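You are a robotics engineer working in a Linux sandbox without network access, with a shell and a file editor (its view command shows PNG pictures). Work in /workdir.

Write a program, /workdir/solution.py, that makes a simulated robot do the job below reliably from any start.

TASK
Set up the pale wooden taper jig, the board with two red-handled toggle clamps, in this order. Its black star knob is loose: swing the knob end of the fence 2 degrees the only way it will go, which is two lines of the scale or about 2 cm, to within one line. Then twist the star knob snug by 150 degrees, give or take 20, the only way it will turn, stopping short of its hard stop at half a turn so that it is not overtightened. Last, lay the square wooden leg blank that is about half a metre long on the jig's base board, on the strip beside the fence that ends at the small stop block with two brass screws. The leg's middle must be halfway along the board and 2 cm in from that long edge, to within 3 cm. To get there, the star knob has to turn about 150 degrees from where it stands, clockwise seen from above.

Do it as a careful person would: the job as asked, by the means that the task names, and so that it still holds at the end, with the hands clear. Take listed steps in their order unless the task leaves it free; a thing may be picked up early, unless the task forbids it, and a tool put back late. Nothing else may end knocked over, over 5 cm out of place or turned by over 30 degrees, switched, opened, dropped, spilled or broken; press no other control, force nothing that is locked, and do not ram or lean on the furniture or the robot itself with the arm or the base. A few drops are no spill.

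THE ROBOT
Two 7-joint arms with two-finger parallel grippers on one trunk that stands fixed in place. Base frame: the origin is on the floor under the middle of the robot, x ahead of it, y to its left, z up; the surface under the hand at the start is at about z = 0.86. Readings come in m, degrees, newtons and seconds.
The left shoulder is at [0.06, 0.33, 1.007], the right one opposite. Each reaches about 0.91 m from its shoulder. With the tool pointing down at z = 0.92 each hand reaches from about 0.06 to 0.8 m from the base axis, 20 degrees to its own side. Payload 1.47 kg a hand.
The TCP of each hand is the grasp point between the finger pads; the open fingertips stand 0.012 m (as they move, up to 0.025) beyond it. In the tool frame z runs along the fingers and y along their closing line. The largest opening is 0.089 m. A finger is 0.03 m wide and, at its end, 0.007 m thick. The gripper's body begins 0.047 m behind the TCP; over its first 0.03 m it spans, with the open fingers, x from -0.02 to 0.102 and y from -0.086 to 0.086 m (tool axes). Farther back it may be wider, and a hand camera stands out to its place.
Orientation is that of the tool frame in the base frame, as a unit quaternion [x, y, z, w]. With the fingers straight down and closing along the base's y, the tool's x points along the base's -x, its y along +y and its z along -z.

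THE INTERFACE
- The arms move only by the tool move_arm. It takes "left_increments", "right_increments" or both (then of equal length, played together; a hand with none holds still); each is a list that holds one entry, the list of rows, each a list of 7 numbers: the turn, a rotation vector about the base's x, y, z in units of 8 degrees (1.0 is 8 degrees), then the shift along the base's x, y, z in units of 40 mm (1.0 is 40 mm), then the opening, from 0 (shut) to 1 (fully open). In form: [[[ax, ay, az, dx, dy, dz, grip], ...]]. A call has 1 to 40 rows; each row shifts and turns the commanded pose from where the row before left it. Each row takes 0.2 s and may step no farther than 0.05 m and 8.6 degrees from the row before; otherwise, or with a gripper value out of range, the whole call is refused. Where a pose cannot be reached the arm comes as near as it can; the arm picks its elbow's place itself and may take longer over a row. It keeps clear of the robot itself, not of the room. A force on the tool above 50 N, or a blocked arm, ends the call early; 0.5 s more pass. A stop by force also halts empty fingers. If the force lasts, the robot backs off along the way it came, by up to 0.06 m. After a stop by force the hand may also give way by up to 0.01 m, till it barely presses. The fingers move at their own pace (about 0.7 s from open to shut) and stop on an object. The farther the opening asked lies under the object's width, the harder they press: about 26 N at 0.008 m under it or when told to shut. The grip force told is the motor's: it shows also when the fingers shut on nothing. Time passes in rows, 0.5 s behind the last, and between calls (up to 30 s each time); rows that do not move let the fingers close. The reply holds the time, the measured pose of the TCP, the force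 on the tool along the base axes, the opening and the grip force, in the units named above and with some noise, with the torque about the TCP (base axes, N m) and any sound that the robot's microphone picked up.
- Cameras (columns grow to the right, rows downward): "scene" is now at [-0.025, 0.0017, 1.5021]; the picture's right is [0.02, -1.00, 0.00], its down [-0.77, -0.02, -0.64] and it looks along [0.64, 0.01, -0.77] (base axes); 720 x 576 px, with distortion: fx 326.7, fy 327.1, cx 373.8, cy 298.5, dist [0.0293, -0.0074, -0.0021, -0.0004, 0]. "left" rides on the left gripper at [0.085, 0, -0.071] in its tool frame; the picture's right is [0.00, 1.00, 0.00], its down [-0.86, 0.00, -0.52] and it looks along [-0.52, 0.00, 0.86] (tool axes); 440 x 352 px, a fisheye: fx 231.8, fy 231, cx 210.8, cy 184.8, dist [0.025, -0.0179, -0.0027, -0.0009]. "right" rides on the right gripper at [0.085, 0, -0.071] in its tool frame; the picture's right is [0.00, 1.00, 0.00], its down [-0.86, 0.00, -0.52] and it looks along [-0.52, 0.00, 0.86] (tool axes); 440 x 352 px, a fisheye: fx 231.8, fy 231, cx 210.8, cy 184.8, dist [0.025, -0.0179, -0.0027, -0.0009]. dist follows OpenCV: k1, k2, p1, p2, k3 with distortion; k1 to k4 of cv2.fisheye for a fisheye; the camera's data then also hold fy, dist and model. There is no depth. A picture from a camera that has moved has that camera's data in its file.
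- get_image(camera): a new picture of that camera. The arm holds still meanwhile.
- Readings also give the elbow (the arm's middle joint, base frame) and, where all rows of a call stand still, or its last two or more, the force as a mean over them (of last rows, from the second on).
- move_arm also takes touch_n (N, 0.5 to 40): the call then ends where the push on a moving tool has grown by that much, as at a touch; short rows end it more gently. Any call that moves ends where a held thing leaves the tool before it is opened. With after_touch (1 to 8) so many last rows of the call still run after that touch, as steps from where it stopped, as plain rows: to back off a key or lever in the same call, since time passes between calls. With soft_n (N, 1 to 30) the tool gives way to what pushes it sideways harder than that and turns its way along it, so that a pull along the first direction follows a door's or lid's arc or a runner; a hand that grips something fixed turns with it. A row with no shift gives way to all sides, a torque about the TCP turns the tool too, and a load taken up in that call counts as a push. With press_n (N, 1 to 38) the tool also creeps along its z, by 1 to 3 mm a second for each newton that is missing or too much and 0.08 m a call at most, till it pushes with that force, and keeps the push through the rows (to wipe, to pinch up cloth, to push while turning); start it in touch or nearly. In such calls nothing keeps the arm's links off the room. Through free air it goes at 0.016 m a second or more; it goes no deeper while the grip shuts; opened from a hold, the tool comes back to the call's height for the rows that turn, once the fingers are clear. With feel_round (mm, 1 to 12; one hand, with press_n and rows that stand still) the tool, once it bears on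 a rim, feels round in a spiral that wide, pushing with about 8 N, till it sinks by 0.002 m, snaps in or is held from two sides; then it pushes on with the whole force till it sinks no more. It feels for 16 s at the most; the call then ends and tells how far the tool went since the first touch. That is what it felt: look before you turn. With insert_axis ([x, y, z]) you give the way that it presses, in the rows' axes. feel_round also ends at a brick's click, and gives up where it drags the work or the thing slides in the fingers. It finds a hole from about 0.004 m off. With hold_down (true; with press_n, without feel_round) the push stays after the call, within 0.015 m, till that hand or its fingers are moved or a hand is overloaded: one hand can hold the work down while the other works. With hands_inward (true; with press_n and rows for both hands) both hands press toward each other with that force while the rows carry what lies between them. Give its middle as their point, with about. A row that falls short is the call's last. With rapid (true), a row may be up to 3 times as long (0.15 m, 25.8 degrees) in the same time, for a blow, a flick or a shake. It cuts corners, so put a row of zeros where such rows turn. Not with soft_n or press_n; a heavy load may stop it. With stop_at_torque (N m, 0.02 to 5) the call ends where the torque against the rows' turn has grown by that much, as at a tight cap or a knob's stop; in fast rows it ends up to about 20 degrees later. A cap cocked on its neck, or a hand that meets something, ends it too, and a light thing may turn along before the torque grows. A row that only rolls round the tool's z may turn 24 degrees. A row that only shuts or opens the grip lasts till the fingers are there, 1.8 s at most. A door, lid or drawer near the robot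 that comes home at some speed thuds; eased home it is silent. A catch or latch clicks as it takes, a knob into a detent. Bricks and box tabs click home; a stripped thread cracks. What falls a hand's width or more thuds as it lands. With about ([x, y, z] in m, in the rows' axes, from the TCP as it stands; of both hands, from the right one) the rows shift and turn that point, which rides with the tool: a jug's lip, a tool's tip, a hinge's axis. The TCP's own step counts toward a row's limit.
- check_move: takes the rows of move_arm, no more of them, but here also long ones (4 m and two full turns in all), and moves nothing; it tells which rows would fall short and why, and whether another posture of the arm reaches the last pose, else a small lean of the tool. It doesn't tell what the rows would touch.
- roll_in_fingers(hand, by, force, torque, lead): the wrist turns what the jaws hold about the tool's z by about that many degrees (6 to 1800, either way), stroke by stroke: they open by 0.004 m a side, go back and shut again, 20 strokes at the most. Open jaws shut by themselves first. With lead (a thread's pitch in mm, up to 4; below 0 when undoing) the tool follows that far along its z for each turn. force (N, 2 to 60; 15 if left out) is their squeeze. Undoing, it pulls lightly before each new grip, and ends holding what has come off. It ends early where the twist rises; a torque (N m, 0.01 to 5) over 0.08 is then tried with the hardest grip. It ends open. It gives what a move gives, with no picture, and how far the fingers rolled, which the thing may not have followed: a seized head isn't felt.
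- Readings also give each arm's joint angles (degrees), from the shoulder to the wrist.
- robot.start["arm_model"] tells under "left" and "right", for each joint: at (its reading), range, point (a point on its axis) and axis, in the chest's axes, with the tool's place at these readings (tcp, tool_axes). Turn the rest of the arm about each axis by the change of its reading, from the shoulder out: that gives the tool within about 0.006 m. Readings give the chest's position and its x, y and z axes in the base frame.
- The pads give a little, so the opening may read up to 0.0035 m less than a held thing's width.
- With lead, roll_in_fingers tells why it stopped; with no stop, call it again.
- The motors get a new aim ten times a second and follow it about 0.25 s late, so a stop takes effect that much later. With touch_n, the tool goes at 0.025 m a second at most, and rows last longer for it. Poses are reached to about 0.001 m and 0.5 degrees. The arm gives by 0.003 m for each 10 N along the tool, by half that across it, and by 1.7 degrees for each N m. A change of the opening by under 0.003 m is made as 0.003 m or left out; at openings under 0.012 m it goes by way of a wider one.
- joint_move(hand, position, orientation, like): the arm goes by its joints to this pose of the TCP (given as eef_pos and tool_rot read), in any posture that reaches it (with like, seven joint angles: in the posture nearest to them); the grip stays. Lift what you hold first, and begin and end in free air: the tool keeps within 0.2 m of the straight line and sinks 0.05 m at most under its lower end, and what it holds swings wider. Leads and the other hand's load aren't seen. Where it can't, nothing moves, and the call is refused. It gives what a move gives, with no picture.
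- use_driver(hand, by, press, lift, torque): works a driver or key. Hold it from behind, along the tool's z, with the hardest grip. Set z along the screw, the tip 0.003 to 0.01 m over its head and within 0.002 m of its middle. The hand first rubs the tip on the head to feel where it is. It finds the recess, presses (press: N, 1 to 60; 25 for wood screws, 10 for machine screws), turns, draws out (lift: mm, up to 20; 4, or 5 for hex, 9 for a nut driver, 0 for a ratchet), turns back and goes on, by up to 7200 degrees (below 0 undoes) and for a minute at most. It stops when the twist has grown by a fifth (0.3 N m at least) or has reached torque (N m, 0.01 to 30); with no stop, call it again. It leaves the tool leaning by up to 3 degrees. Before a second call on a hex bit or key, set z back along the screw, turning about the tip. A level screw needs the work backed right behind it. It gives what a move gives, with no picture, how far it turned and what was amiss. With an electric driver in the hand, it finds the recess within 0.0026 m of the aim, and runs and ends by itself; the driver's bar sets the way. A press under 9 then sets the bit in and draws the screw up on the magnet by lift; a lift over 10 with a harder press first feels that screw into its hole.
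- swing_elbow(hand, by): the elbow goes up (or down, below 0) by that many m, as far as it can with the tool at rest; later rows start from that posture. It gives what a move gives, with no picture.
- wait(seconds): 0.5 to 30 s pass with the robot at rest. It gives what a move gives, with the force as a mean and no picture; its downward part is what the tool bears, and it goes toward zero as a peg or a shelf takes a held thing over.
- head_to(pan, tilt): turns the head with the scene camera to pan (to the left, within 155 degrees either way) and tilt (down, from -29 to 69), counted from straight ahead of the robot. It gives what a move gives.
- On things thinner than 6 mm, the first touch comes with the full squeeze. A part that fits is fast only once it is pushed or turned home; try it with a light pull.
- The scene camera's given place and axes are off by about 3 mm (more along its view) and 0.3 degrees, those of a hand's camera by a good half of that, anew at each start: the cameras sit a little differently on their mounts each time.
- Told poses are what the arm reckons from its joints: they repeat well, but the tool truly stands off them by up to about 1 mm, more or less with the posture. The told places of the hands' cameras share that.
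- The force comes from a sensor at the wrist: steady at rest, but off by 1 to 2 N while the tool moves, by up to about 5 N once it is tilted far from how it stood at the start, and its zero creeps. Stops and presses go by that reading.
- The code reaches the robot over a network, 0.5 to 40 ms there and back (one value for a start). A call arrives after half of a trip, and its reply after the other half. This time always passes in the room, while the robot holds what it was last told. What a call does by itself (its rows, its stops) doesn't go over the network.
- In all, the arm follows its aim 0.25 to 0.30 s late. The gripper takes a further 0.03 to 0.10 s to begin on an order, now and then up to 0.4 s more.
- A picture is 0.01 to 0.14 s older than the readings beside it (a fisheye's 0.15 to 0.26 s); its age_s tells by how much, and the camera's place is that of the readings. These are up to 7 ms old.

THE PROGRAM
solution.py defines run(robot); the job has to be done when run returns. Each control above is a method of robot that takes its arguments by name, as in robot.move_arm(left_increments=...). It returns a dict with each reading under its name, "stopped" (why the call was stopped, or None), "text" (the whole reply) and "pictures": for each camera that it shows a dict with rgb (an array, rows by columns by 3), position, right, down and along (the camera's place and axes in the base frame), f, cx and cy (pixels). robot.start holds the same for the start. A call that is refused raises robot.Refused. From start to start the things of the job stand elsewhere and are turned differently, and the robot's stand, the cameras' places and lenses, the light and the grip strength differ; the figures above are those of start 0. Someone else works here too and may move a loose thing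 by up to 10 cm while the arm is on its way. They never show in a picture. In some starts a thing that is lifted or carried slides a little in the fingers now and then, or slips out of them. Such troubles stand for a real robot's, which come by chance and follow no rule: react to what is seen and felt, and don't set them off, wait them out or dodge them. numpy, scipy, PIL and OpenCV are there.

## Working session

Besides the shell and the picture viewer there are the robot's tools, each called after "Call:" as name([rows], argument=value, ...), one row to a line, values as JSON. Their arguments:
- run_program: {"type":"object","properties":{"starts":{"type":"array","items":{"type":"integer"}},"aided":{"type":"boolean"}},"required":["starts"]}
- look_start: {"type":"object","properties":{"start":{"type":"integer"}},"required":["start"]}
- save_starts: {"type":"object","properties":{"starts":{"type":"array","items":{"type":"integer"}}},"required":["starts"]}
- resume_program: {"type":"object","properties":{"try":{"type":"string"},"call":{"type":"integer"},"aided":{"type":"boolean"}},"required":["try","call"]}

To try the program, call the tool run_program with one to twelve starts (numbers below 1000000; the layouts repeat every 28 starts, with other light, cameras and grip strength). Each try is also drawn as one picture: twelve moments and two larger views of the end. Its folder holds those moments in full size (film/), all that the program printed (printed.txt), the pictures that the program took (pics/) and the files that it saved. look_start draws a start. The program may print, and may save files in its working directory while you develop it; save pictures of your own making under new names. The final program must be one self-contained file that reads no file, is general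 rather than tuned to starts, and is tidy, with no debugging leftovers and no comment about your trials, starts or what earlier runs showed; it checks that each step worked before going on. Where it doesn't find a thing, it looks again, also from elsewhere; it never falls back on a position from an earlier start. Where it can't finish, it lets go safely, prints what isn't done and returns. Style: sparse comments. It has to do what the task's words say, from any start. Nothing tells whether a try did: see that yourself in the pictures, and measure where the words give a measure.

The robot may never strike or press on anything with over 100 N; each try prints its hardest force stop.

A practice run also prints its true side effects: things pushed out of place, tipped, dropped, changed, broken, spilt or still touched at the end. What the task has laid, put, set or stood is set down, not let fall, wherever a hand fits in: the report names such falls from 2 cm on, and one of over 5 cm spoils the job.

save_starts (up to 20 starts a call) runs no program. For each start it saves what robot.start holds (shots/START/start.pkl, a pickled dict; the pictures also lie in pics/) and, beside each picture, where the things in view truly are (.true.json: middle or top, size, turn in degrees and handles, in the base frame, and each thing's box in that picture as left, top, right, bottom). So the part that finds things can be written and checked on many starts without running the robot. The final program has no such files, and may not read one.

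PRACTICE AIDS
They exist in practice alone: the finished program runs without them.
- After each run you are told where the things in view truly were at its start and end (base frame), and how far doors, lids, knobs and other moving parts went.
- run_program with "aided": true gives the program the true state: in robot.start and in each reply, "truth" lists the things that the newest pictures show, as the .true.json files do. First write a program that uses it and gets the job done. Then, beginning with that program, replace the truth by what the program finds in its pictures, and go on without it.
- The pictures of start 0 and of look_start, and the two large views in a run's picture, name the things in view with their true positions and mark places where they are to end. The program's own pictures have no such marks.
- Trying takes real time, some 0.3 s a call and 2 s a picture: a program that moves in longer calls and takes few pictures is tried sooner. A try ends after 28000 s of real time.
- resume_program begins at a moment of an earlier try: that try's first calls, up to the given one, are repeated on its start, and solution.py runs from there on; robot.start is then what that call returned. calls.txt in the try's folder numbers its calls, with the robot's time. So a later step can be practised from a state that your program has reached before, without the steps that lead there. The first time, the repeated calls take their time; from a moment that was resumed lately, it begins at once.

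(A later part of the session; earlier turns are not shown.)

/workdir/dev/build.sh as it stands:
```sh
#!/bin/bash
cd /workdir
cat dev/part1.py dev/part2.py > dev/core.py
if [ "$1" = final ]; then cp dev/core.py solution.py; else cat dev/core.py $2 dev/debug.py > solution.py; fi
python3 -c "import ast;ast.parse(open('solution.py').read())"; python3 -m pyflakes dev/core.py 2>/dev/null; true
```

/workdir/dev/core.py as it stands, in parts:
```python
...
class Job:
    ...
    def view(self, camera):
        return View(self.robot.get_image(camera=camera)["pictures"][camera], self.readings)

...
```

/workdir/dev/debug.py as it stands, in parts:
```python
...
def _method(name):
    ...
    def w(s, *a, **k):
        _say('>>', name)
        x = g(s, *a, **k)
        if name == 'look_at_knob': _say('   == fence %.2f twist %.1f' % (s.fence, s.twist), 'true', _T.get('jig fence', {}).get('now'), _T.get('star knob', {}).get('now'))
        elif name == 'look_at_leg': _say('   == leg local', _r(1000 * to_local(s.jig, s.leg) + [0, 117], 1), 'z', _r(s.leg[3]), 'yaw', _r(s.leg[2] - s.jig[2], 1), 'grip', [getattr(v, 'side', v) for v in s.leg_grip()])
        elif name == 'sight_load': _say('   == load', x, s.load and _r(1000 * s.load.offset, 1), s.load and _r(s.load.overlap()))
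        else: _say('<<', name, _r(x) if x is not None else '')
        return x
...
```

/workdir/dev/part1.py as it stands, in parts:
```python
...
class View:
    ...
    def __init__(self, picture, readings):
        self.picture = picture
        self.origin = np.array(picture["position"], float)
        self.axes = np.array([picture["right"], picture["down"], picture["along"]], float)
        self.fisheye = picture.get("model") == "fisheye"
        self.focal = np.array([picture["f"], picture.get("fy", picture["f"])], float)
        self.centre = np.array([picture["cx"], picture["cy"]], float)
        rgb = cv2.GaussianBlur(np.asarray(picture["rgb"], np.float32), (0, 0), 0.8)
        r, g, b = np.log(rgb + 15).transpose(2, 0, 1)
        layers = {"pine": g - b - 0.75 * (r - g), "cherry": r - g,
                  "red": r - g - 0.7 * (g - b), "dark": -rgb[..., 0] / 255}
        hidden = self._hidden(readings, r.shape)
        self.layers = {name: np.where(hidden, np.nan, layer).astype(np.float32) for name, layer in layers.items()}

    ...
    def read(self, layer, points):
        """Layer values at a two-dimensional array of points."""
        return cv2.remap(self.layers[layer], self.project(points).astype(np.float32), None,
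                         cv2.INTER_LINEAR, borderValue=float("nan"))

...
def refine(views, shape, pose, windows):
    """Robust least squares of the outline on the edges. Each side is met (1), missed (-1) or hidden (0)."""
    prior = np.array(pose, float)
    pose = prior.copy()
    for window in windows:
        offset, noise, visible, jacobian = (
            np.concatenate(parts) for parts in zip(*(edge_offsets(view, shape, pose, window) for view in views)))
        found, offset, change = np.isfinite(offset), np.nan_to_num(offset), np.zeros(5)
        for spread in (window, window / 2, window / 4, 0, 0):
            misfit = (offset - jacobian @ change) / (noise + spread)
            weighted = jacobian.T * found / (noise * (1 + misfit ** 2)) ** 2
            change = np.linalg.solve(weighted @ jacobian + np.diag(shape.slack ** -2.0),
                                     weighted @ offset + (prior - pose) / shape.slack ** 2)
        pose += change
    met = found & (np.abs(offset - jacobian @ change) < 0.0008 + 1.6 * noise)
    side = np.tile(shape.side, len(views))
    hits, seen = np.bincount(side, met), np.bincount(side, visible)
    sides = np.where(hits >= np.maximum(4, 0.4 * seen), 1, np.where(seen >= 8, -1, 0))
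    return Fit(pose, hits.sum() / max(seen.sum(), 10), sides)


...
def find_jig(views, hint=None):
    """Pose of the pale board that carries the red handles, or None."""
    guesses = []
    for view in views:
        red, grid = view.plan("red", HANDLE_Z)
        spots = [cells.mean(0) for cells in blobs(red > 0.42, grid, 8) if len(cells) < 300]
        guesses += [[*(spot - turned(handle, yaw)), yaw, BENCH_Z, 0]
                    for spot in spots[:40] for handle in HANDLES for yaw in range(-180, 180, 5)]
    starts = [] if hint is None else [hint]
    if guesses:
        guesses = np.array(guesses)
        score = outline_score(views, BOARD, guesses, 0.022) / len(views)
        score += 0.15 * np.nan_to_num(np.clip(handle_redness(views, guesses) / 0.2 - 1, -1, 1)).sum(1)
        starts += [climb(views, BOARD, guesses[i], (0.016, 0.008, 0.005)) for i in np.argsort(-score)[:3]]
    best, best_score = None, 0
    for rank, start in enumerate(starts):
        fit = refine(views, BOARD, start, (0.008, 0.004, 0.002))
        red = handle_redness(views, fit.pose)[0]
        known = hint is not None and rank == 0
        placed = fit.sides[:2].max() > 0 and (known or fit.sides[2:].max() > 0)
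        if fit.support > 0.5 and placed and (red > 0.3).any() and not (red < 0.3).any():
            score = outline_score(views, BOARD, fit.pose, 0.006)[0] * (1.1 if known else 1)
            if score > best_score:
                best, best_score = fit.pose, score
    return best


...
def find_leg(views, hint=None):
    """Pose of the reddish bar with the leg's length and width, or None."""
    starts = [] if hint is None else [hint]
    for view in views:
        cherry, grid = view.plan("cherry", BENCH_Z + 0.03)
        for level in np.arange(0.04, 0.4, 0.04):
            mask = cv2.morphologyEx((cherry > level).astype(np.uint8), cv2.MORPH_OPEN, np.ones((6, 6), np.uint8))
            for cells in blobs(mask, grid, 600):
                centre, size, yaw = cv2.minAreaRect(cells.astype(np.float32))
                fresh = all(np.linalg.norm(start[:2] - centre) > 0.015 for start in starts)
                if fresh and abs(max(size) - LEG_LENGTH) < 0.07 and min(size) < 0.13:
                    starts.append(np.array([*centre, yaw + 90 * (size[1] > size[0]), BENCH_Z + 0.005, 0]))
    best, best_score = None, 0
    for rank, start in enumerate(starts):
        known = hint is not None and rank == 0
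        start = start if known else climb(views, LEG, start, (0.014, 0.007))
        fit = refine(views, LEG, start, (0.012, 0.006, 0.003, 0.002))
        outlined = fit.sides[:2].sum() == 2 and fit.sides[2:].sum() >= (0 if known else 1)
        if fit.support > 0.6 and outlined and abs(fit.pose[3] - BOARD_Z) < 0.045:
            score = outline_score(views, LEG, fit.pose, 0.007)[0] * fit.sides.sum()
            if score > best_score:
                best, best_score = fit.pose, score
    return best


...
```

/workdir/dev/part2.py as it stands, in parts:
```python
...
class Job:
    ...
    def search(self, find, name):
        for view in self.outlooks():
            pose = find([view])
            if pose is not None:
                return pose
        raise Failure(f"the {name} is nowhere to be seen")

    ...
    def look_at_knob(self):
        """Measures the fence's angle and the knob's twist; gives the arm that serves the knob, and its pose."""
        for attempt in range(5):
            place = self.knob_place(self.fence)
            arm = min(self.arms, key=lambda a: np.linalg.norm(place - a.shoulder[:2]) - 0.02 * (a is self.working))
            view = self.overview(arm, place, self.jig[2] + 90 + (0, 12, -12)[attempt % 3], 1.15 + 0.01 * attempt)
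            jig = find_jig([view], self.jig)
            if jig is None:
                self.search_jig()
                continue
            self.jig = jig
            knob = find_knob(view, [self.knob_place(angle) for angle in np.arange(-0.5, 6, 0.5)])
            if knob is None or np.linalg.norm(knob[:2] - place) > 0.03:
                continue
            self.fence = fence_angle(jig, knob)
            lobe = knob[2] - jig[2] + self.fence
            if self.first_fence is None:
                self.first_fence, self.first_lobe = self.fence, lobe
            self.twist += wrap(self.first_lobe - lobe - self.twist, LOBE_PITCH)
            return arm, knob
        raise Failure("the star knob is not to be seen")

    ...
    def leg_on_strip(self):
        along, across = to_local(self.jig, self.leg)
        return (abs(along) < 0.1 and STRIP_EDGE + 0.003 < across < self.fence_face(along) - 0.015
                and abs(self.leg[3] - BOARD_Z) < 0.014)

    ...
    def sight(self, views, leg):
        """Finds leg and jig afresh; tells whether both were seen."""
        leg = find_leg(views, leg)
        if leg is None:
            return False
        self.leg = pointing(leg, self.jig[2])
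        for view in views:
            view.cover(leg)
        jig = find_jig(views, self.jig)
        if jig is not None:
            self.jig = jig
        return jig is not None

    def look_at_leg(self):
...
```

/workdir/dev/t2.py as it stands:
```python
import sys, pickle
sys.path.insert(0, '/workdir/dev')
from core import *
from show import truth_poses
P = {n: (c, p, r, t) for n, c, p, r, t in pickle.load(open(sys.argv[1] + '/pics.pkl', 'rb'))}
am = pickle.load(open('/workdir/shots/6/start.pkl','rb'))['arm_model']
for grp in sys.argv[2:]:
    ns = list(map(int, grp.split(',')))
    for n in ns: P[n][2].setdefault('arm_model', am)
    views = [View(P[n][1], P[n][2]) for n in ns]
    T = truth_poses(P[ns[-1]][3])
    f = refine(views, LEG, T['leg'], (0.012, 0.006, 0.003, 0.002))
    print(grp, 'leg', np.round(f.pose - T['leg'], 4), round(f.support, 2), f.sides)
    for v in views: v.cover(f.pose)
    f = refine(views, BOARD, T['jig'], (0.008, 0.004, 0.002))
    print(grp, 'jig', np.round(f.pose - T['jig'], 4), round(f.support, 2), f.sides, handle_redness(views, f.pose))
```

```bash
cd /workdir && python3 - <<'EOF'
s = open('dev/part1.py').read()
s = s.replace('''        self.fisheye = picture.get("model") == "fisheye"
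''', '''        self.fisheye = picture.get("model") == "fisheye"
        self.trust = 1.0 if self.fisheye else 0.06
''')
s = s.replace('''    pose = prior.copy()
    for window in windows:
''', '''    pose = prior.copy()
    trust = np.repeat([view.trust for view in views], len(shape.points))
    for window in windows:
''')
s = s.replace("weighted = jacobian.T * found / (noise", "weighted = jacobian.T * found * trust / (noise")
s = s.replace('''        placed = fit.sides[:2].max() > 0 and (known or fit.sides[2:].max() > 0)
        if fit.support > 0.5 and placed and (red > 0.3).any() and not (red < 0.3).any():
''', '''        handles, ends = (red > 0.3).any(), fit.sides[2:]
        placed = (handles or ends.sum() >= 0) if known else (handles and ends.max() > 0)
        if fit.support > 0.5 and fit.sides[:2].max() > 0 and placed and not (red < 0.3).any():
''')
open('dev/part1.py', 'w').write(s)
EOF
dev/build.sh; python3 dev/t2.py runs/008_start6 71,72 75,76; cat dev/t1.py; python3 dev/t1.py
```

```text
71,72 leg [ 0.0017 -0.0033  0.0634 -0.0057 -0.0124] 0.85 [1 1 1 1]
71,72 jig [-0.0003 -0.0021  0.0951 -0.     -0.    ] 0.96 [1 1 1 1] [[0.6609003 0.5854769]]
75,76 leg [-0.0005  0.0024 -0.0614 -0.0012 -0.0096] 0.82 [1 1 1 1]
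75,76 jig [-0.0009 -0.0009  0.0648 -0.      0.    ] 0.75 [1 0 1 0] [[nan nan]]
import sys,json,pickle,time; sys.path.insert(0,'dev')
from part1 import *
for s in range(28):
    T={}
    for c in ('left','right','scene'):
        for t in json.load(open(f'shots/{s}/pics/000_{c}.true.json'))['things']: T[t['name']]=t
    st=pickle.load(open(f'shots/{s}/start.pkl','rb')); out=[]
    t0=time.time()
    for c in ('scene','left','right'):
        v=[View(st['pictures'][c],st)]
        for nm,f,per in (('taper jig',find_jig,360),('footboard leg',find_leg,180)):
            p=f(v); t=T[nm]
            out.append('%s:%s'%(c[0]+nm[0],'-'.center(19) if p is None else '%4.0f%4.0f%5.1f%4.0f  '%(*(1000*(p[:2]-t['centre'][:2])),wrap(p[2]-t['yaw'],per),1000*(p[3]-.86))))
    print('%2d'%s,*out,'%.1f'%(time.time()-t0))
 0 st:   8  -5 -0.7   0   sf:   4  -2  0.3   7   lt:  -1   1 -0.0  -0   lf:  -1   3 -0.2   2   rt:   0  -3  0.1  -0   rf:  -8 -13 -1.5  24   0.4
 1 st:   9   7 -0.1  -0   sf:   0   7 -0.1   7   lt:         -          lf:   3  -4  1.1  -8   rt:   2  -4 -0.5  -0   rf:         -          0.5
 2 st:   5   4 -0.2  -0   sf:  -1   2 -0.2   5   lt:         -          lf:   2  -2  0.6  -6   rt:   1   3  0.0  -0   rf:   1   7  0.4  -5   0.7
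 3 st:   8   1  0.0   0   sf:   2  -1 -0.3   5   lt:  -0   2  0.1  -0   lf:  -1   4 -0.0  -0   rt:   4  -1 -0.0  -0   rf:         -          0.5
 4 st:   3   2  0.3  -0   sf:   2   1  1.2   4   lt:         -          lf:         -          rt:   5  -1 -0.4  -0   rf:   7   4  0.7  -7   0.5
 5 st:   9   5 -1.0  -0   sf:  -1  -1  0.2   4   lt:         -          lf:  -3   4 -2.3   7   rt:   4  -7 -1.3  -0   rf:         -          0.6
 6 st:   9   1 -0.8   0   sf:   2   3  1.0   4   lt:  -1  -6  0.1  -0   lf: 392 -50 -3.1   3   rt:         -          rf:         -          0.5
 7 st:         -          sf:         -          lt:         -          lf:         -          rt:   5  -5  0.2  -0   rf:         -          0.5
 8 st:   6   2  0.2  -0   sf:  -3   2  0.1   4   lt:         -          lf:   0  -4 -0.1  -3   rt:   1  -0  0.3  -0   rf:   2   1 -0.3  -5   0.5
 9 st:   2  -1  0.3  -0   sf:  -1  -2 -0.0   3   lt:  -0   1  0.2  -0   lf:   1   2 -0.2  -4   rt:   1  -1  0.1  -0   rf:  -1   0 -0.3  -1   0.6
10 st:   6   3  0.3  -0   sf:   1   2  0.6   3   lt:  -2  -0  0.6  -0   lf:  -1  -2  0.2  -3   rt:   3  -1  0.2  -0   rf:         -          0.6
11 st:   4   7 -0.9  -0   sf:         -          lt:   0  -2 -0.1  -0   lf:   5   2  0.4  -7   rt:  -1  -6 -0.0  -0   rf:         -          0.6
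12 st:   7  -2 -0.2   0   sf:   2  -2 -0.2   4   lt:         -          lf:   4 -10  1.0  -6   rt:  -1  -6 -0.2  -0   rf:   5   1  0.1 -10   0.6
13 st:  -1   7  0.1  -0   sf:  -6   5 -0.1   4   lt:         -          lf:         -          rt:   1  -2 -0.0  -0   rf:   3  -0  0.2  -6   0.5
14 st:  10   2 -1.0  -0   sf:   5   2 -0.0   4   lt:         -          lf:         -          rt:   5  -2 -0.5  -0   rf:   1  -2 -0.6   5   0.6
15 st:   4   1  0.3  -0   sf:  -1   0 -0.2   3   lt:  -5  -0 -1.1  -0   lf:         -          rt:  -3   2  0.2  -0   rf:  -3   3  0.1  -2   0.6
16 st:  10   1  0.0  -0   sf:   5  -2 -0.0   4   lt:         -          lf:         -          rt:   1   1 -0.3  -0   rf:   1   3 -0.3  -5   0.6
17 st:   7   3 -0.0  -0   sf:         -          lt:  -2  -3 -0.5  -0   lf:   1   1 -0.2   2   rt:         -          rf:         -          0.6
18 st:   8  -9 -0.5  -0   sf:   1  -8 -0.2   5   lt:         -          lf:  -0  -2  0.2  -5   rt:  -1  -2 -0.3  -0   rf:         -          0.6
19 st:  15   5 -0.2   0   sf:  10   2 -0.0   4   lt:  -3   3  0.1  -0   lf:  -0  -1  0.1  -6   rt:   1  -4 -0.0  -0   rf:  -1  -2 -0.2  -2   0.6
20 st:   8   9 -0.7  -0   sf:   5   5 -0.2   2   lt:         -          lf:         -          rt:  -2  -2  0.1  -0   rf:   1   0  0.4  -7   0.5
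21 st:   2  -1  0.4  -0   sf:  -2  -3  0.0   2   lt:         -          lf:   2  -2  0.1  -2   rt:  -0  -1  0.2  -0   rf:   0   3  0.3  -6   0.6
22 st:  -3   1  0.1  -0   sf:  -5  -2 -0.5   3   lt:         -          lf:         -          rt:  -1   1  0.2  -0   rf:   1   2  0.4  -5   0.6
23 st:   5   3  0.2  -0   sf:  -3   5 -0.7   5   lt:         -          lf:  -1  -5 -0.1  -1   rt:   3  -1  0.2  -0   rf:   4   2 -0.0  -3   0.6
24 st:   2  -2  0.1  -0   sf:  -1  -3 -0.2   3   lt:  -1  -4 -0.2  -0   lf:  -0  -3 -0.2  -1   rt:   1  -4  0.1  -0   rf:         -          0.6
25 st:         -          sf:   1  -2  0.7   4   lt:         -          lf: -11   4 -2.3  10   rt:   3  -1 -0.6  -0   rf:         -          0.6
26 st:   4   1 -0.2  -0   sf:  -1  -1 -0.1   3   lt:         -          lf:   2  -3  0.1  -2   rt:  -1  -4 -0.4  -0   rf:   3   0 -0.2  -8   0.6
27 st:   4  -2 -0.4   0   sf:  -0  -3  0.0   3   lt:  -2  -1 -0.5  -0   lf:  -0  -4  0.3  -4   rt:   3  -1 -0.3  -0   rf:   3   0 -0.1  -2   0.5
```

```bash
cd /workdir && sed -i 's/fit.sides\[2:\].sum() >= (0 if known else 1)/fit.sides[2:].sum() >= (0 if known else 2)/' dev/part1.py && dev/build.sh && python3 dev/t1.py | cut -c1-150
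```

```text
 0 st:   8  -5 -0.7   0   sf:   4  -2  0.3   7   lt:  -1   1 -0.0  -0   lf:  -1   3 -0.2   2   rt:   0  -3  0.1  -0   rf:  -8 -13 -1.5  24   0.4
 1 st:   9   7 -0.1  -0   sf:   0   7 -0.1   7   lt:         -          lf:   3  -4  1.1  -8   rt:   2  -4 -0.5  -0   rf:         -          0.3
 2 st:   5   4 -0.2  -0   sf:  -1   2 -0.2   5   lt:         -          lf:   2  -2  0.6  -6   rt:   1   3  0.0  -0   rf:         -          0.4
 3 st:   8   1  0.0   0   sf:   2  -1 -0.3   5   lt:  -0   2  0.1  -0   lf:  -1   4 -0.0  -0   rt:   4  -1 -0.0  -0   rf:         -          0.3
 4 st:   3   2  0.3  -0   sf:   2   1  1.2   4   lt:         -          lf:         -          rt:   5  -1 -0.4  -0   rf:   7   4  0.7  -7   0.3
 5 st:   9   5 -1.0  -0   sf:  -1  -1  0.2   4   lt:         -          lf:  -3   4 -2.3   7   rt:   4  -7 -1.3  -0   rf:         -          0.3
 6 st:   9   1 -0.8   0   sf:   2   3  1.0   4   lt:  -1  -6  0.1  -0   lf: 392 -50 -3.1   3   rt:         -          rf:         -          0.3
 7 st:         -          sf:         -          lt:         -          lf:         -          rt:   5  -5  0.2  -0   rf:         -          0.3
 8 st:   6   2  0.2  -0   sf:         -          lt:         -          lf:   0  -4 -0.1  -3   rt:   1  -0  0.3  -0   rf:   2   1 -0.3  -5   0.3
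 9 st:   2  -1  0.3  -0   sf:  -1  -2 -0.0   3   lt:  -0   1  0.2  -0   lf:   1   2 -0.2  -4   rt:   1  -1  0.1  -0   rf:         -          0.3
10 st:   6   3  0.3  -0   sf:   1   2  0.6   3   lt:  -2  -0  0.6  -0   lf:  -1  -2  0.2  -3   rt:   3  -1  0.2  -0   rf:         -          0.3
11 st:   4   7 -0.9  -0   sf:         -          lt:   0  -2 -0.1  -0   lf:         -          rt:  -1  -6 -0.0  -0   rf:         -          0.3
12 st:   7  -2 -0.2   0   sf:   2  -2 -0.2   4   lt:         -          lf:   4 -10  1.0  -6   rt:  -1  -6 -0.2  -0   rf:         -          0.3
13 st:  -1   7  0.1  -0   sf:  -6   5 -0.1   4   lt:         -          lf:         -          rt:   1  -2 -0.0  -0   rf:   3  -0  0.2  -6   0.3
14 st:  10   2 -1.0  -0   sf:   5   2 -0.0   4   lt:         -          lf:         -          rt:   5  -2 -0.5  -0   rf:   1  -2 -0.6   5   0.3
15 st:   4   1  0.3  -0   sf:  -1   0 -0.2   3   lt:  -5  -0 -1.1  -0   lf:         -          rt:  -3   2  0.2  -0   rf:         -          0.3
16 st:  10   1  0.0  -0   sf:   5  -2 -0.0   4   lt:         -          lf:         -          rt:   1   1 -0.3  -0   rf:         -          0.3
17 st:   7   3 -0.0  -0   sf:         -          lt:  -2  -3 -0.5  -0   lf:   1   1 -0.2   2   rt:         -          rf:         -          0.3
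18 st:   8  -9 -0.5  -0   sf:   1  -8 -0.2   5   lt:         -          lf:  -0  -2  0.2  -5   rt:  -1  -2 -0.3  -0   rf:         -          0.3
19 st:  15   5 -0.2   0   sf:  10   2 -0.0   4   lt:  -3   3  0.1  -0   lf:  -0  -1  0.1  -6   rt:   1  -4 -0.0  -0   rf:         -          0.3
20 st:   8   9 -0.7  -0   sf:   5   5 -0.2   2   lt:         -          lf:         -          rt:  -2  -2  0.1  -0   rf:   1   0  0.4  -7   0.3
21 st:   2  -1  0.4  -0   sf:  -2  -3  0.0   2   lt:         -          lf:   2  -2  0.1  -2   rt:  -0  -1  0.2  -0   rf:   0   3  0.3  -6   0.3
22 st:  -3   1  0.1  -0   sf:  -5  -2 -0.5   3   lt:         -          lf:         -          rt:  -1   1  0.2  -0   rf:   1   2  0.4  -5   0.3
23 st:   5   3  0.2  -0   sf:  -3   5 -0.7   5   lt:         -          lf:  -1  -5 -0.1  -1   rt:   3  -1  0.2  -0   rf:   4   2 -0.0  -3   0.3
24 st:   2  -2  0.1  -0   sf:  -1  -3 -0.2   3   lt:  -1  -4 -0.2  -0   lf:  -0  -3 -0.2  -1   rt:   1  -4  0.1  -0   rf:         -          0.3
25 st:         -          sf:   1  -2  0.7   4   lt:         -          lf: -11   4 -2.3  10   rt:   3  -1 -0.6  -0   rf:         -          0.3
26 st:   4   1 -0.2  -0   sf:  -1  -1 -0.1   3   lt:         -          lf:   2  -3  0.1  -2   rt:  -1  -4 -0.4  -0   rf:         -          0.3
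27 st:   4  -2 -0.4   0   sf:  -0  -3  0.0   3   lt:  -2  -1 -0.5  -0   lf:  -0  -4  0.3  -4   rt:   3  -1 -0.3  -0   rf:         -          0.3
```

Call:
run_program(starts=[6], aided=true)

```text
start 6: the program ran to its end; ended at 173 s after 107 calls; force stops 0; side effects: none; picture: runs/009_start6/film.png
truly, at the start (base frame, m): jig fence middle [0.769, -0.021, 0.897], turned to 0.0 degrees (shut 0.0, open 5.0); star knob middle [0.783, -0.265, 0.934], turned to 0.0 degrees (shut 180.0, open 0.0); footboard leg middle [0.605, 0.15, 0.882], turned -90.0 degrees; taper jig middle [0.792, -0.017, 0.884], turned -87.0 degrees; left toggle arm middle [0.74, 0.111, 0.965], turned to 87.2 degrees (shut -1.0, open 92.0)
truly, at the end (base frame, m): jig fence middle [0.761, -0.022, 0.897], turned to 1.9 degrees (shut 0.0, open 5.0); star knob middle [0.767, -0.266, 0.934], turned to 150.0 degrees (shut 180.0, open 0.0); footboard leg middle [0.687, -0.021, 0.9], turned -89.0 degrees; taper jig middle [0.792, -0.017, 0.884], turned -87.0 degrees
truly, parts that move: jig fence turns from 0 (shut) to 5 (open) degrees: 0 at the start, 0 to 1.9 on the way, 1.9 at the end; star knob turns from 180 (shut) to 0 (open) degrees: 0 at the start, 0 to 150 on the way, 150 at the end; left toggle arm turns from -1 (shut) to 92 (open) degrees: 87.2 at the start, 87.2 to 87.2 on the way, 87.2 at the end; inner rail clamp crank turns from 1800 (shut) to -2925 (open) degrees: -900 at the start, -900 to -900 on the way, -900 at the end; right toggle arm turns from -1 (shut) to 92 (open) degrees: 87.2 at the start, 87.2 to 87.2 on the way, 87.2 at the end; right toggle clamp turns from -3 (shut) to 62 (open) degrees: 62 at the start, 62 to 62 on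 the way, 62 at the end; inner rail clamp jaw slides from 16 (shut) to -26 (open) mm: -8 at the start, -8 to -8 on the way, -8 at the end; chuck turns from 0 (shut) to 360 (open) degrees: -0 at the start, -0 to -0 on the way, -0 at the end
Done: fence swung 1.7 degrees, knob twisted 150 degrees, leg 1 mm off halfway and 16 mm in from the edge.
```

```bash
cd /workdir && awk '/>> look_at_leg/{f=1} f' runs/009_start6/trace.txt | cut -c1-250
```

```text
>> look_at_leg
64 move_arm r t 104.7 [0.7367, -0.2672, 1.1698] F [0.4, 1.2, 0.7] w 0.0888 [8, 17, -3, 75, 0, 55, 2]   
65 joint_move r t 107.0 [0.2211, -0.8028, 1.2109] F [0.5, -0.7, 0.2] w 0.0888 [-68, -8, -3, 92, 0, 76, 0]   
66 head_to r t 108.0 [0.2221, -0.8029, 1.2101] F [0.3, -0.8, 0.4] w 0.0888 [-68, -8, -3, 92, 0, 76, 0]   
67 pic scene
    find_leg [0.6089, 0.1546, 91.354, 0.8668, -0.0062] ERR [3.9, 4.6] yaw 1.4 z 7.3
68 head_to r t 109.1 [0.2221, -0.8029, 1.2101] F [0.3, -0.7, 0.4] w 0.0888 [-68, -8, -3, 92, 0, 76, 0]   
69 joint_move r t 112.2 [0.3973, -0.0317, 1.2102] F [-0.1, 0.8, 0.6] w 0.0888 [41, -18, 0, 101, 0, 76, 0]   
70 move_arm r t 115.0 [0.5764, 0.153, 1.1138] F [0.4, 1.5, 0.7] w 0.0888 [48, 32, 4, 59, -29, 69, 56]   
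71 pic right
72 pic scene
    find_leg [0.6064, 0.1471, 90.0347, 0.8545, 0.0077] ERR [1.4, -2.9] yaw 0.0 z -5.0
    find_jig [0.7917, -0.0207, -86.8365, 0.86, -0.0] ERR [-0.3, -3.7] yaw 0.2 z -0.0
   == leg local [-177.7, -58.7] z 0.8545 yaw -3.1 grip ['right', 180, 20]
>> carry_leg
>> take_leg
73 move_arm r t 118.9 [0.5948, 0.132, 1.0395] F [-0.6, 0.8, -0.1] w 0.074 [22, 44, 29, 51, -6, 75, -48]   
74 move_arm r t 123.3 [0.6075, 0.1425, 0.9514] F [-0.5, 0.9, 0.2] w 0.074 [21, 48, 28, 59, -6, 64, -49] {'touch_n': 4.0}  
75 pic right
76 pic scene
    find_leg [0.6044, 0.1511, -90.0871, 0.8572, -0.0151] ERR [-0.6, 1.1] yaw -0.1 z -2.3
    find_jig [0.7916, -0.0197, -86.7563, 0.86, -0.0] ERR [-0.4, -2.7] yaw 0.2 z -0.0
77 move_arm r t 126.8 [0.6051, 0.1427, 0.8952] F [-0.3, 0.8, 0.0] w 0.074 [20, 49, 28, 66, -6, 56, -50] {'touch_n': 4.0}  
78 move_arm r t 128.4 [0.605, 0.1425, 0.8954] F [-1.5, -0.1, 0.6] w 0.0452 [20, 49, 28, 66, -6, 55, -50]   
<< take_leg 1.0
79 move_arm r t 130.2 [0.6048, 0.1429, 0.9301] F [-0.6, 0.8, -5.8] w 0.0449 [21, 48, 28, 62, -6, 61, -49]   
>> bring_in
>> line_up
>> sight_load
80 pic right
81 pic scene
    find_leg [0.6044, 0.1501, -90.121, 0.8911, 0.0136] ERR [-0.6, 0.1] yaw -0.1 z -3.4
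    find_jig [0.7908, -0.0188, -86.9059, 0.86, -0.0] ERR [-1.2, -1.8] yaw 0.1 z -0.0
   == load True [6.7, 0.0, 38.9] 0.0282
82 move_arm r t 133.6 [0.6172, -0.0352, 0.9319] F [-0.3, 0.5, -5.8] w 0.0449 [-3, 31, 32, 90, 3, 55, -69]   
>> sight_load
83 pic right
84 pic scene
    find_leg [0.6164, -0.0291, -88.6619, 0.8925, -0.0013] ERR [-0.6, -1.1] yaw -0.7 z -4.0
    find_jig [0.7917, -0.0174, -86.7965, 0.86, -0.0] ERR [-0.3, -0.4] yaw 0.2 z -0.0
   == load True [5.8, -0.2, 38.4] 0.0287
<< line_up 1.0
85 move_arm r t 137.7 [0.6872, -0.0295, 0.9308] F [-0.5, 0.6, -5.5] w 0.0449 [3, 46, 28, 64, -2, 65, -68] {'touch_n': 4.0}  
<< bring_in 
>> set_down
86 move_arm r t 139.5 [0.6877, -0.0296, 0.9132] F [-0.5, 0.4, -4.0] w 0.0449 [3, 47, 28, 66, -2, 63, -68] {'touch_n': 5.0} STOP stopped in row 6 (right hand): the force on the tool changed by as much as was asked; the commanded pose now l 
87 move_arm r t 140.7 [0.687, -0.0297, 0.9136] F [-0.5, 0.5, -0.3] w 0.0497 [3, 47, 28, 66, -2, 63, -68]   
88 move_arm r t 142.5 [0.6867, -0.0296, 0.9683] F [-0.4, 0.4, -0.4] w 0.0497 [4, 45, 29, 59, -2, 71, -67]   
89 move_arm r t 143.9 [0.6762, -0.035, 1.0405] F [-0.4, 0.4, -0.4] w 0.0497 [5, 44, 29, 50, -2, 81, -66]   
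<< set_down 
<< carry_leg 
>> look_at_leg
90 move_arm r t 147.6 [0.6555, -0.0247, 1.1151] F [0.6, 1.2, 0.5] w 0.0888 [24, 17, 9, 83, -24, 53, 41]   
91 pic right
92 pic scene
    find_leg [0.6893, -0.0231, -88.5199, 0.8773, -0.0075] ERR [1.3, -1.1] yaw 0.5 z -0.2
    find_jig [0.7905, -0.0152, -86.6529, 0.86, -0.0] ERR [-1.5, 1.8] yaw 0.3 z -0.0
   == leg local [2.0, 15.5] z 0.8773 yaw -1.9 grip ['right', 180, 20]
>> slide_leg
>> take_leg
93 move_arm r t 151.6 [0.6759, -0.0376, 1.0395] F [-0.5, 0.7, -0.1] w 0.0688 [5, 43, 28, 51, -1, 81, -66]   
94 move_arm r t 155.0 [0.6861, -0.0328, 0.9775] F [-0.4, 0.7, -0.4] w 0.0688 [4, 45, 28, 59, -1, 72, -68] {'touch_n': 4.0}  
95 pic right
96 pic scene
    find_leg [0.6872, -0.0249, -88.5492, 0.8789, -0.0038] ERR [-0.8, -2.9] yaw 0.5 z 1.4
    find_jig [0.7862, -0.0156, -86.8133, 0.86, -0.0] ERR [-5.8, 1.4] yaw 0.2 z -0.0
97 move_arm r t 157.7 [0.6844, -0.0324, 0.943] F [-0.7, 0.4, 0.1] w 0.0688 [3, 44, 28, 65, 0, 66, -69] {'touch_n': 4.0}  
98 move_arm r t 159.1 [0.6845, -0.033, 0.9435] F [1.7, 0.8, 1.8] w 0.0452 [3, 44, 28, 65, 0, 66, -69]   
<< take_leg 1.0
99 move_arm r t 160.2 [0.6878, -0.0312, 0.9422] F [-2.3, -1.9, 1.6] w 0.0449 [4, 46, 27, 62, -1, 68, -68] {'touch_n': 11.0}  
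100 move_arm r t 161.6 [0.6887, -0.0304, 0.9421] F [-0.7, 0.5, -0.1] w 0.0595 [4, 46, 27, 62, -1, 68, -68]   
101 move_arm r t 163.4 [0.6884, -0.0305, 0.9969] F [-0.5, 0.6, -0.6] w 0.0595 [6, 46, 27, 52, -1, 77, -67]   
102 move_arm r t 164.6 [0.6741, -0.0367, 1.0394] F [-0.7, 0.7, 0.1] w 0.0595 [5, 43, 28, 51, 0, 81, -66]   
<< slide_leg 
>> look_at_leg
103 move_arm r t 168.3 [0.6566, -0.0233, 1.1138] F [0.6, 1.0, 0.9] w 0.0888 [25, 17, 8, 83, -24, 53, 41]   
104 pic right
105 pic scene
    find_leg [0.6894, -0.0224, -88.9325, 0.8794, -0.0151] ERR [2.4, -1.4] yaw 0.1 z 1.9
    find_jig [0.79, -0.016, -86.6929, 0.86, -0.0] ERR [-2.0, 1.0] yaw 0.3 z -0.0
   == leg local [0.6, 16.1] z 0.8794 yaw -2.2 grip ['right', 180, 20]
106 move_arm r t 169.9 [0.6558, -0.0224, 1.1688] F [0.4, 1.1, 0.9] w 0.0888 [26, 18, 8, 72, -22, 62, 38]   
107 joint_move r t 172.6 [0.2218, -0.8027, 1.2105] F [0.3, -0.9, 0.3] w 0.0888 [-70, -8, -1, 92, 0, 76, 0]   
```

View /workdir/runs/009_start6/film.png

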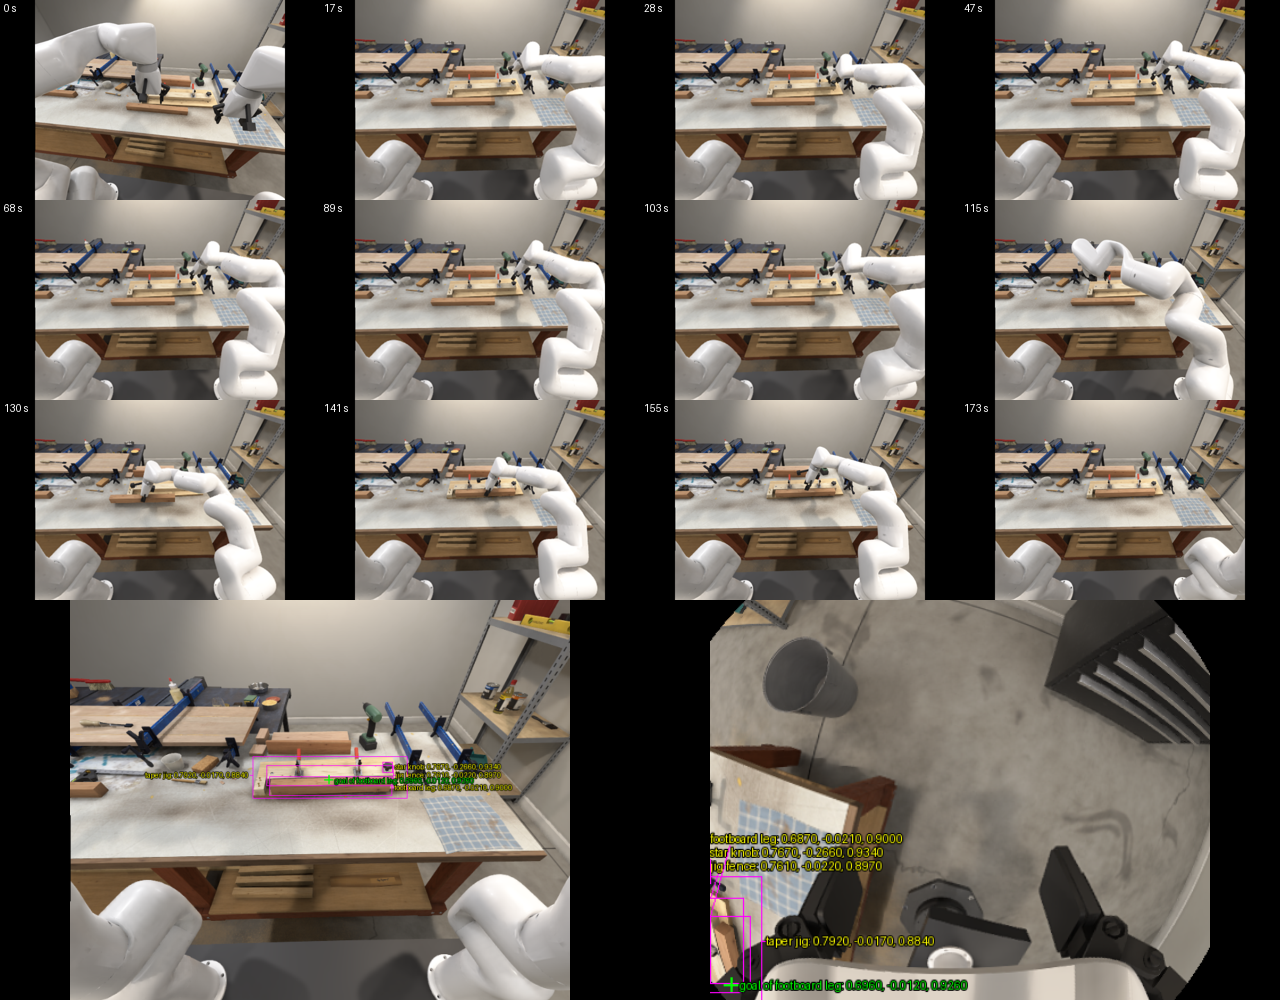

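```bash
cd /workdir && python3 dev/show.py runs/009_start6 91,83,95,96; python3 dev/t2.py runs/009_start6 91 92 95 96 95,96 83 104
```

```text
91 leg [ 1.300e-03 -1.800e-03  4.596e-01 -2.000e-04 -1.110e-02] 0.96 [1 1 1 1]
91 jig [-0.0016  0.0018  0.3517 -0.     -0.    ] 0.77 [ 1  1 -1  1] [[0.6450664 0.6152045]]
92 leg [ 0.0016 -0.001  -0.0476  0.0042  0.0018] 0.9 [ 1  1 -1  1]
92 jig [ 0.0058  0.0006  0.0522  0.     -0.    ] 0.97 [1 1 1 1] [[0.5935606 0.5626637]]
95 leg [-0.0009 -0.      0.4673  0.0006 -0.0141] 0.96 [1 1 0 0]
95 jig [-0.0057 -0.0003  0.1522 -0.      0.    ] 1.0 [0 1 0 0] [[nan nan]]
96 leg [-0.0004 -0.0018  0.0961  0.0015  0.0095] 0.88 [ 1  1 -1  1]
96 jig [ 0.0054  0.0004 -0.109   0.     -0.    ] 0.98 [1 1 1 1] [[0.59404147        nan]]
95,96 leg [-0.0008 -0.002   0.5011  0.0015 -0.0062] 0.9 [ 1  1 -1  1]
95,96 jig [-5.800e-03  1.000e-04  1.331e-01 -0.000e+00  0.000e+00] 0.85 [1 1 1 1] [[0.60655665        nan]]
83 leg [-0.0007 -0.     -0.6431 -0.0041 -0.0025] 1.0 [1 1 0 0]
83 jig [-0.0003 -0.      0.2205 -0.      0.    ] 1.0 [1 0 0 0] [[nan nan]]
104 leg [ 0.0023 -0.0023  0.0726  0.0017 -0.0193] 0.94 [1 1 1 1]
104 jig [-0.002   0.001   0.3123 -0.     -0.    ] 0.75 [ 1  1 -1  1] [[0.6551508 0.6411604]]
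```

View /workdir/dev/show.png

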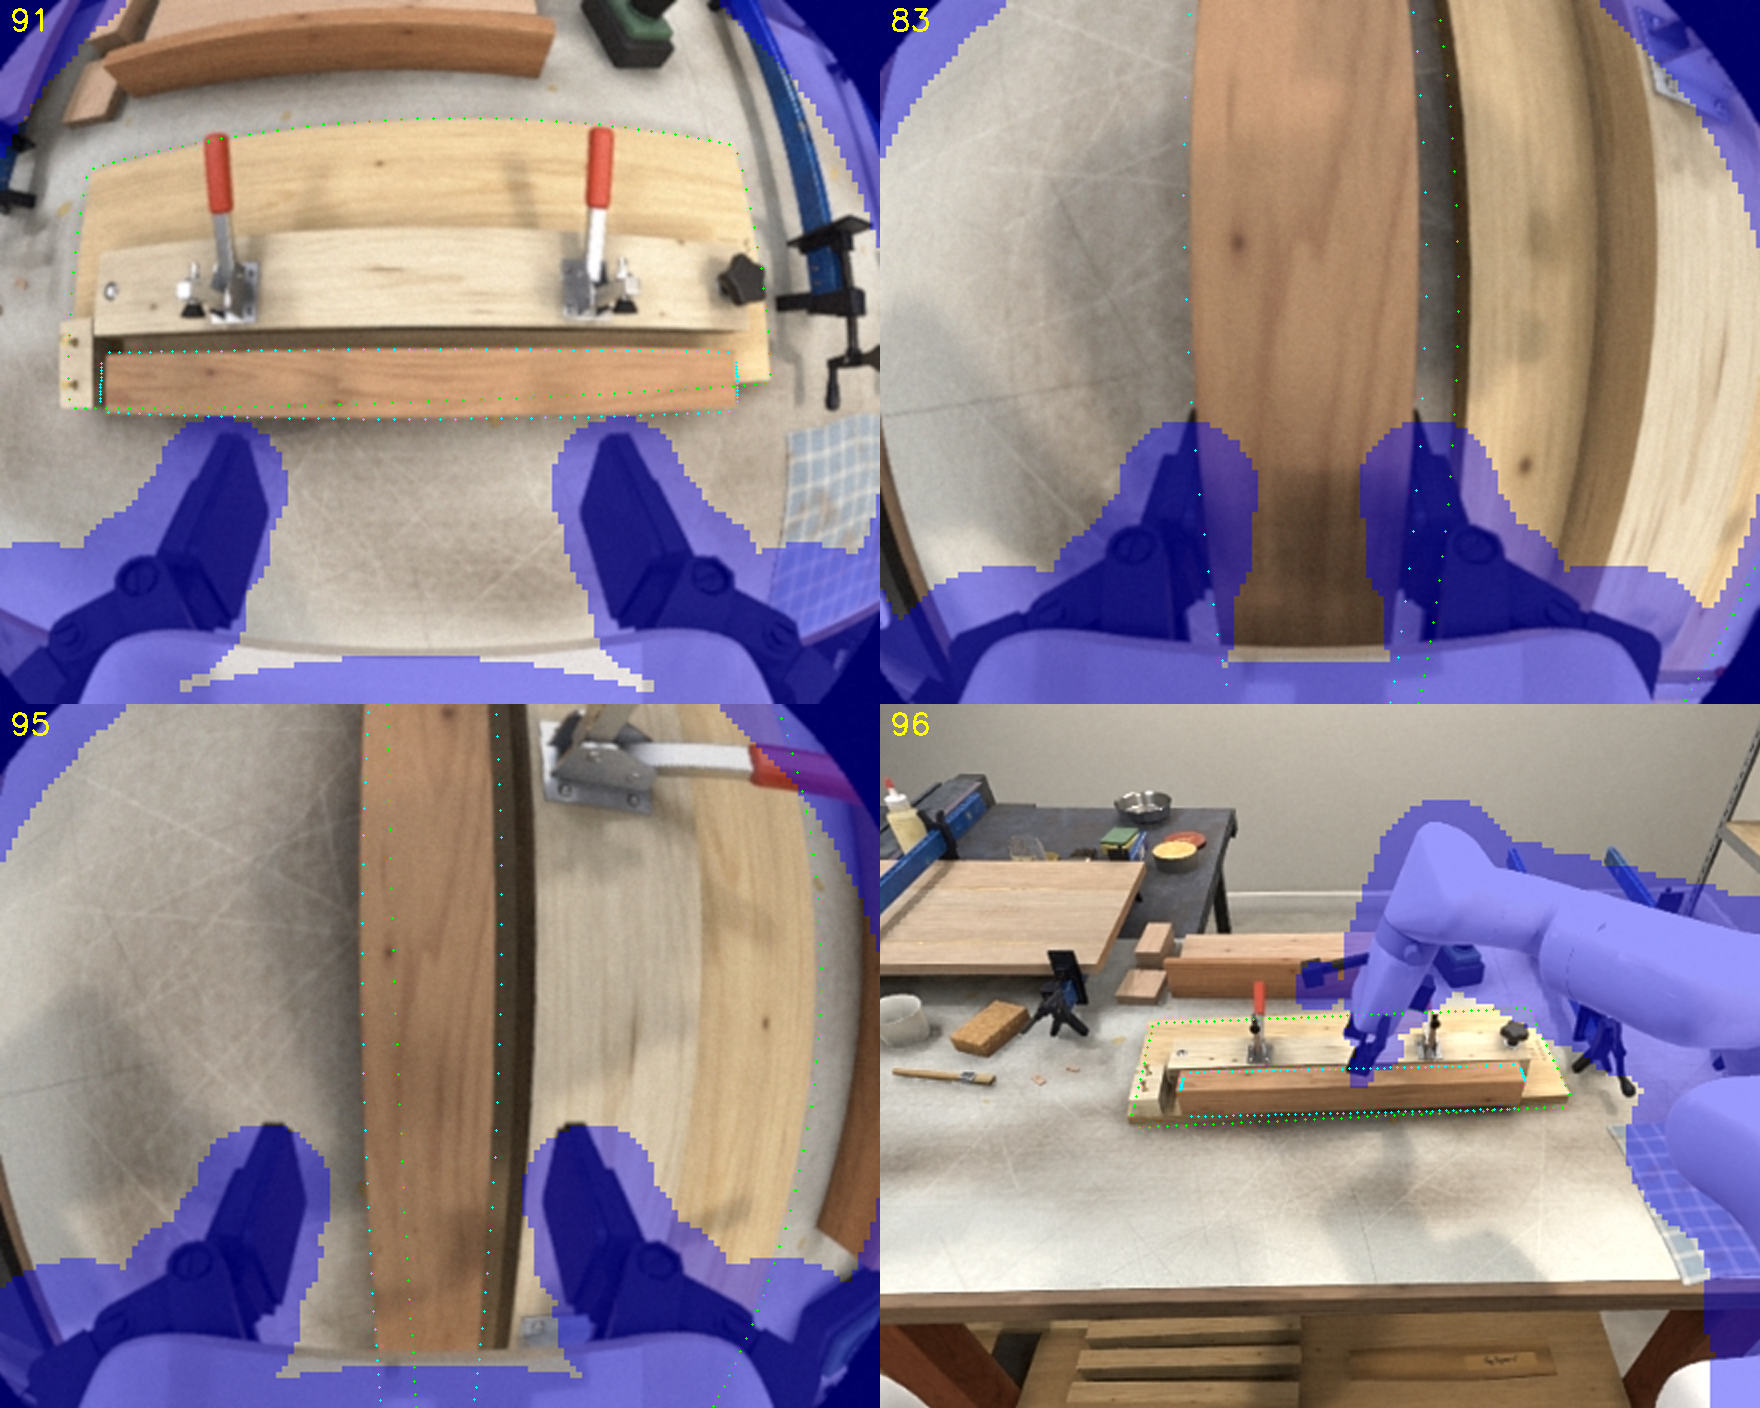

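```bash
cd /workdir && python3 - <<'EOF'
s = open('dev/part2.py').read()
s = s.replace('''        if jig is not None:
            self.jig = jig
        return jig is not None
''', '''        if jig is None:
            return False
        # A leg on the strip hides the edge that places the jig best.
        if not self.leg_on_strip() or np.linalg.norm(jig[:2] - self.jig[:2]) > 0.012:
            self.jig = jig
        return True
''')
open('dev/part2.py', 'w').write(s)
EOF
dev/build.sh; cat > dev/rep.py <<'EOF'
"""rep.py run-dirs... : short report of traces"""
import sys, re
for d in sys.argv[1:]:
    L = open(d + '/trace.txt').read().split('\n')
    print('=====', d, open(d + '/printed.txt').read().strip()[-200:])
    for l in L:
        if ('None' in l and 'find_' in l) or 'REFUSED' in l or 'short' in l or 'heard' in l or 'sound' in l or '== leg' in l or ('STOP' in l and "'touch_n': 5.0" not in l) or l.startswith('<< take_leg 0') or l.strip() == '<< take_knob' or 'load False' in l or l.startswith('<< line_up 0'):
            print('  ', re.sub(r'stopped in row (\d+) \((\w+) hand\): ', r'r\1 ', l)[:210])
    F = [max(abs(float(x)) for x in m.group(1).split(',')) for l in L for m in [re.search(r' F \[([^\]]*)\]', l)] if m]
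    print('   maxF', max(F), 'knob:', [re.sub(r'.*fence (\S+) twist (\S+) true (\S+) (\S+)', r'\1/\3 \2/\4', l) for l in L if '== fence' in l])
EOF
```

```text
(no output)
```

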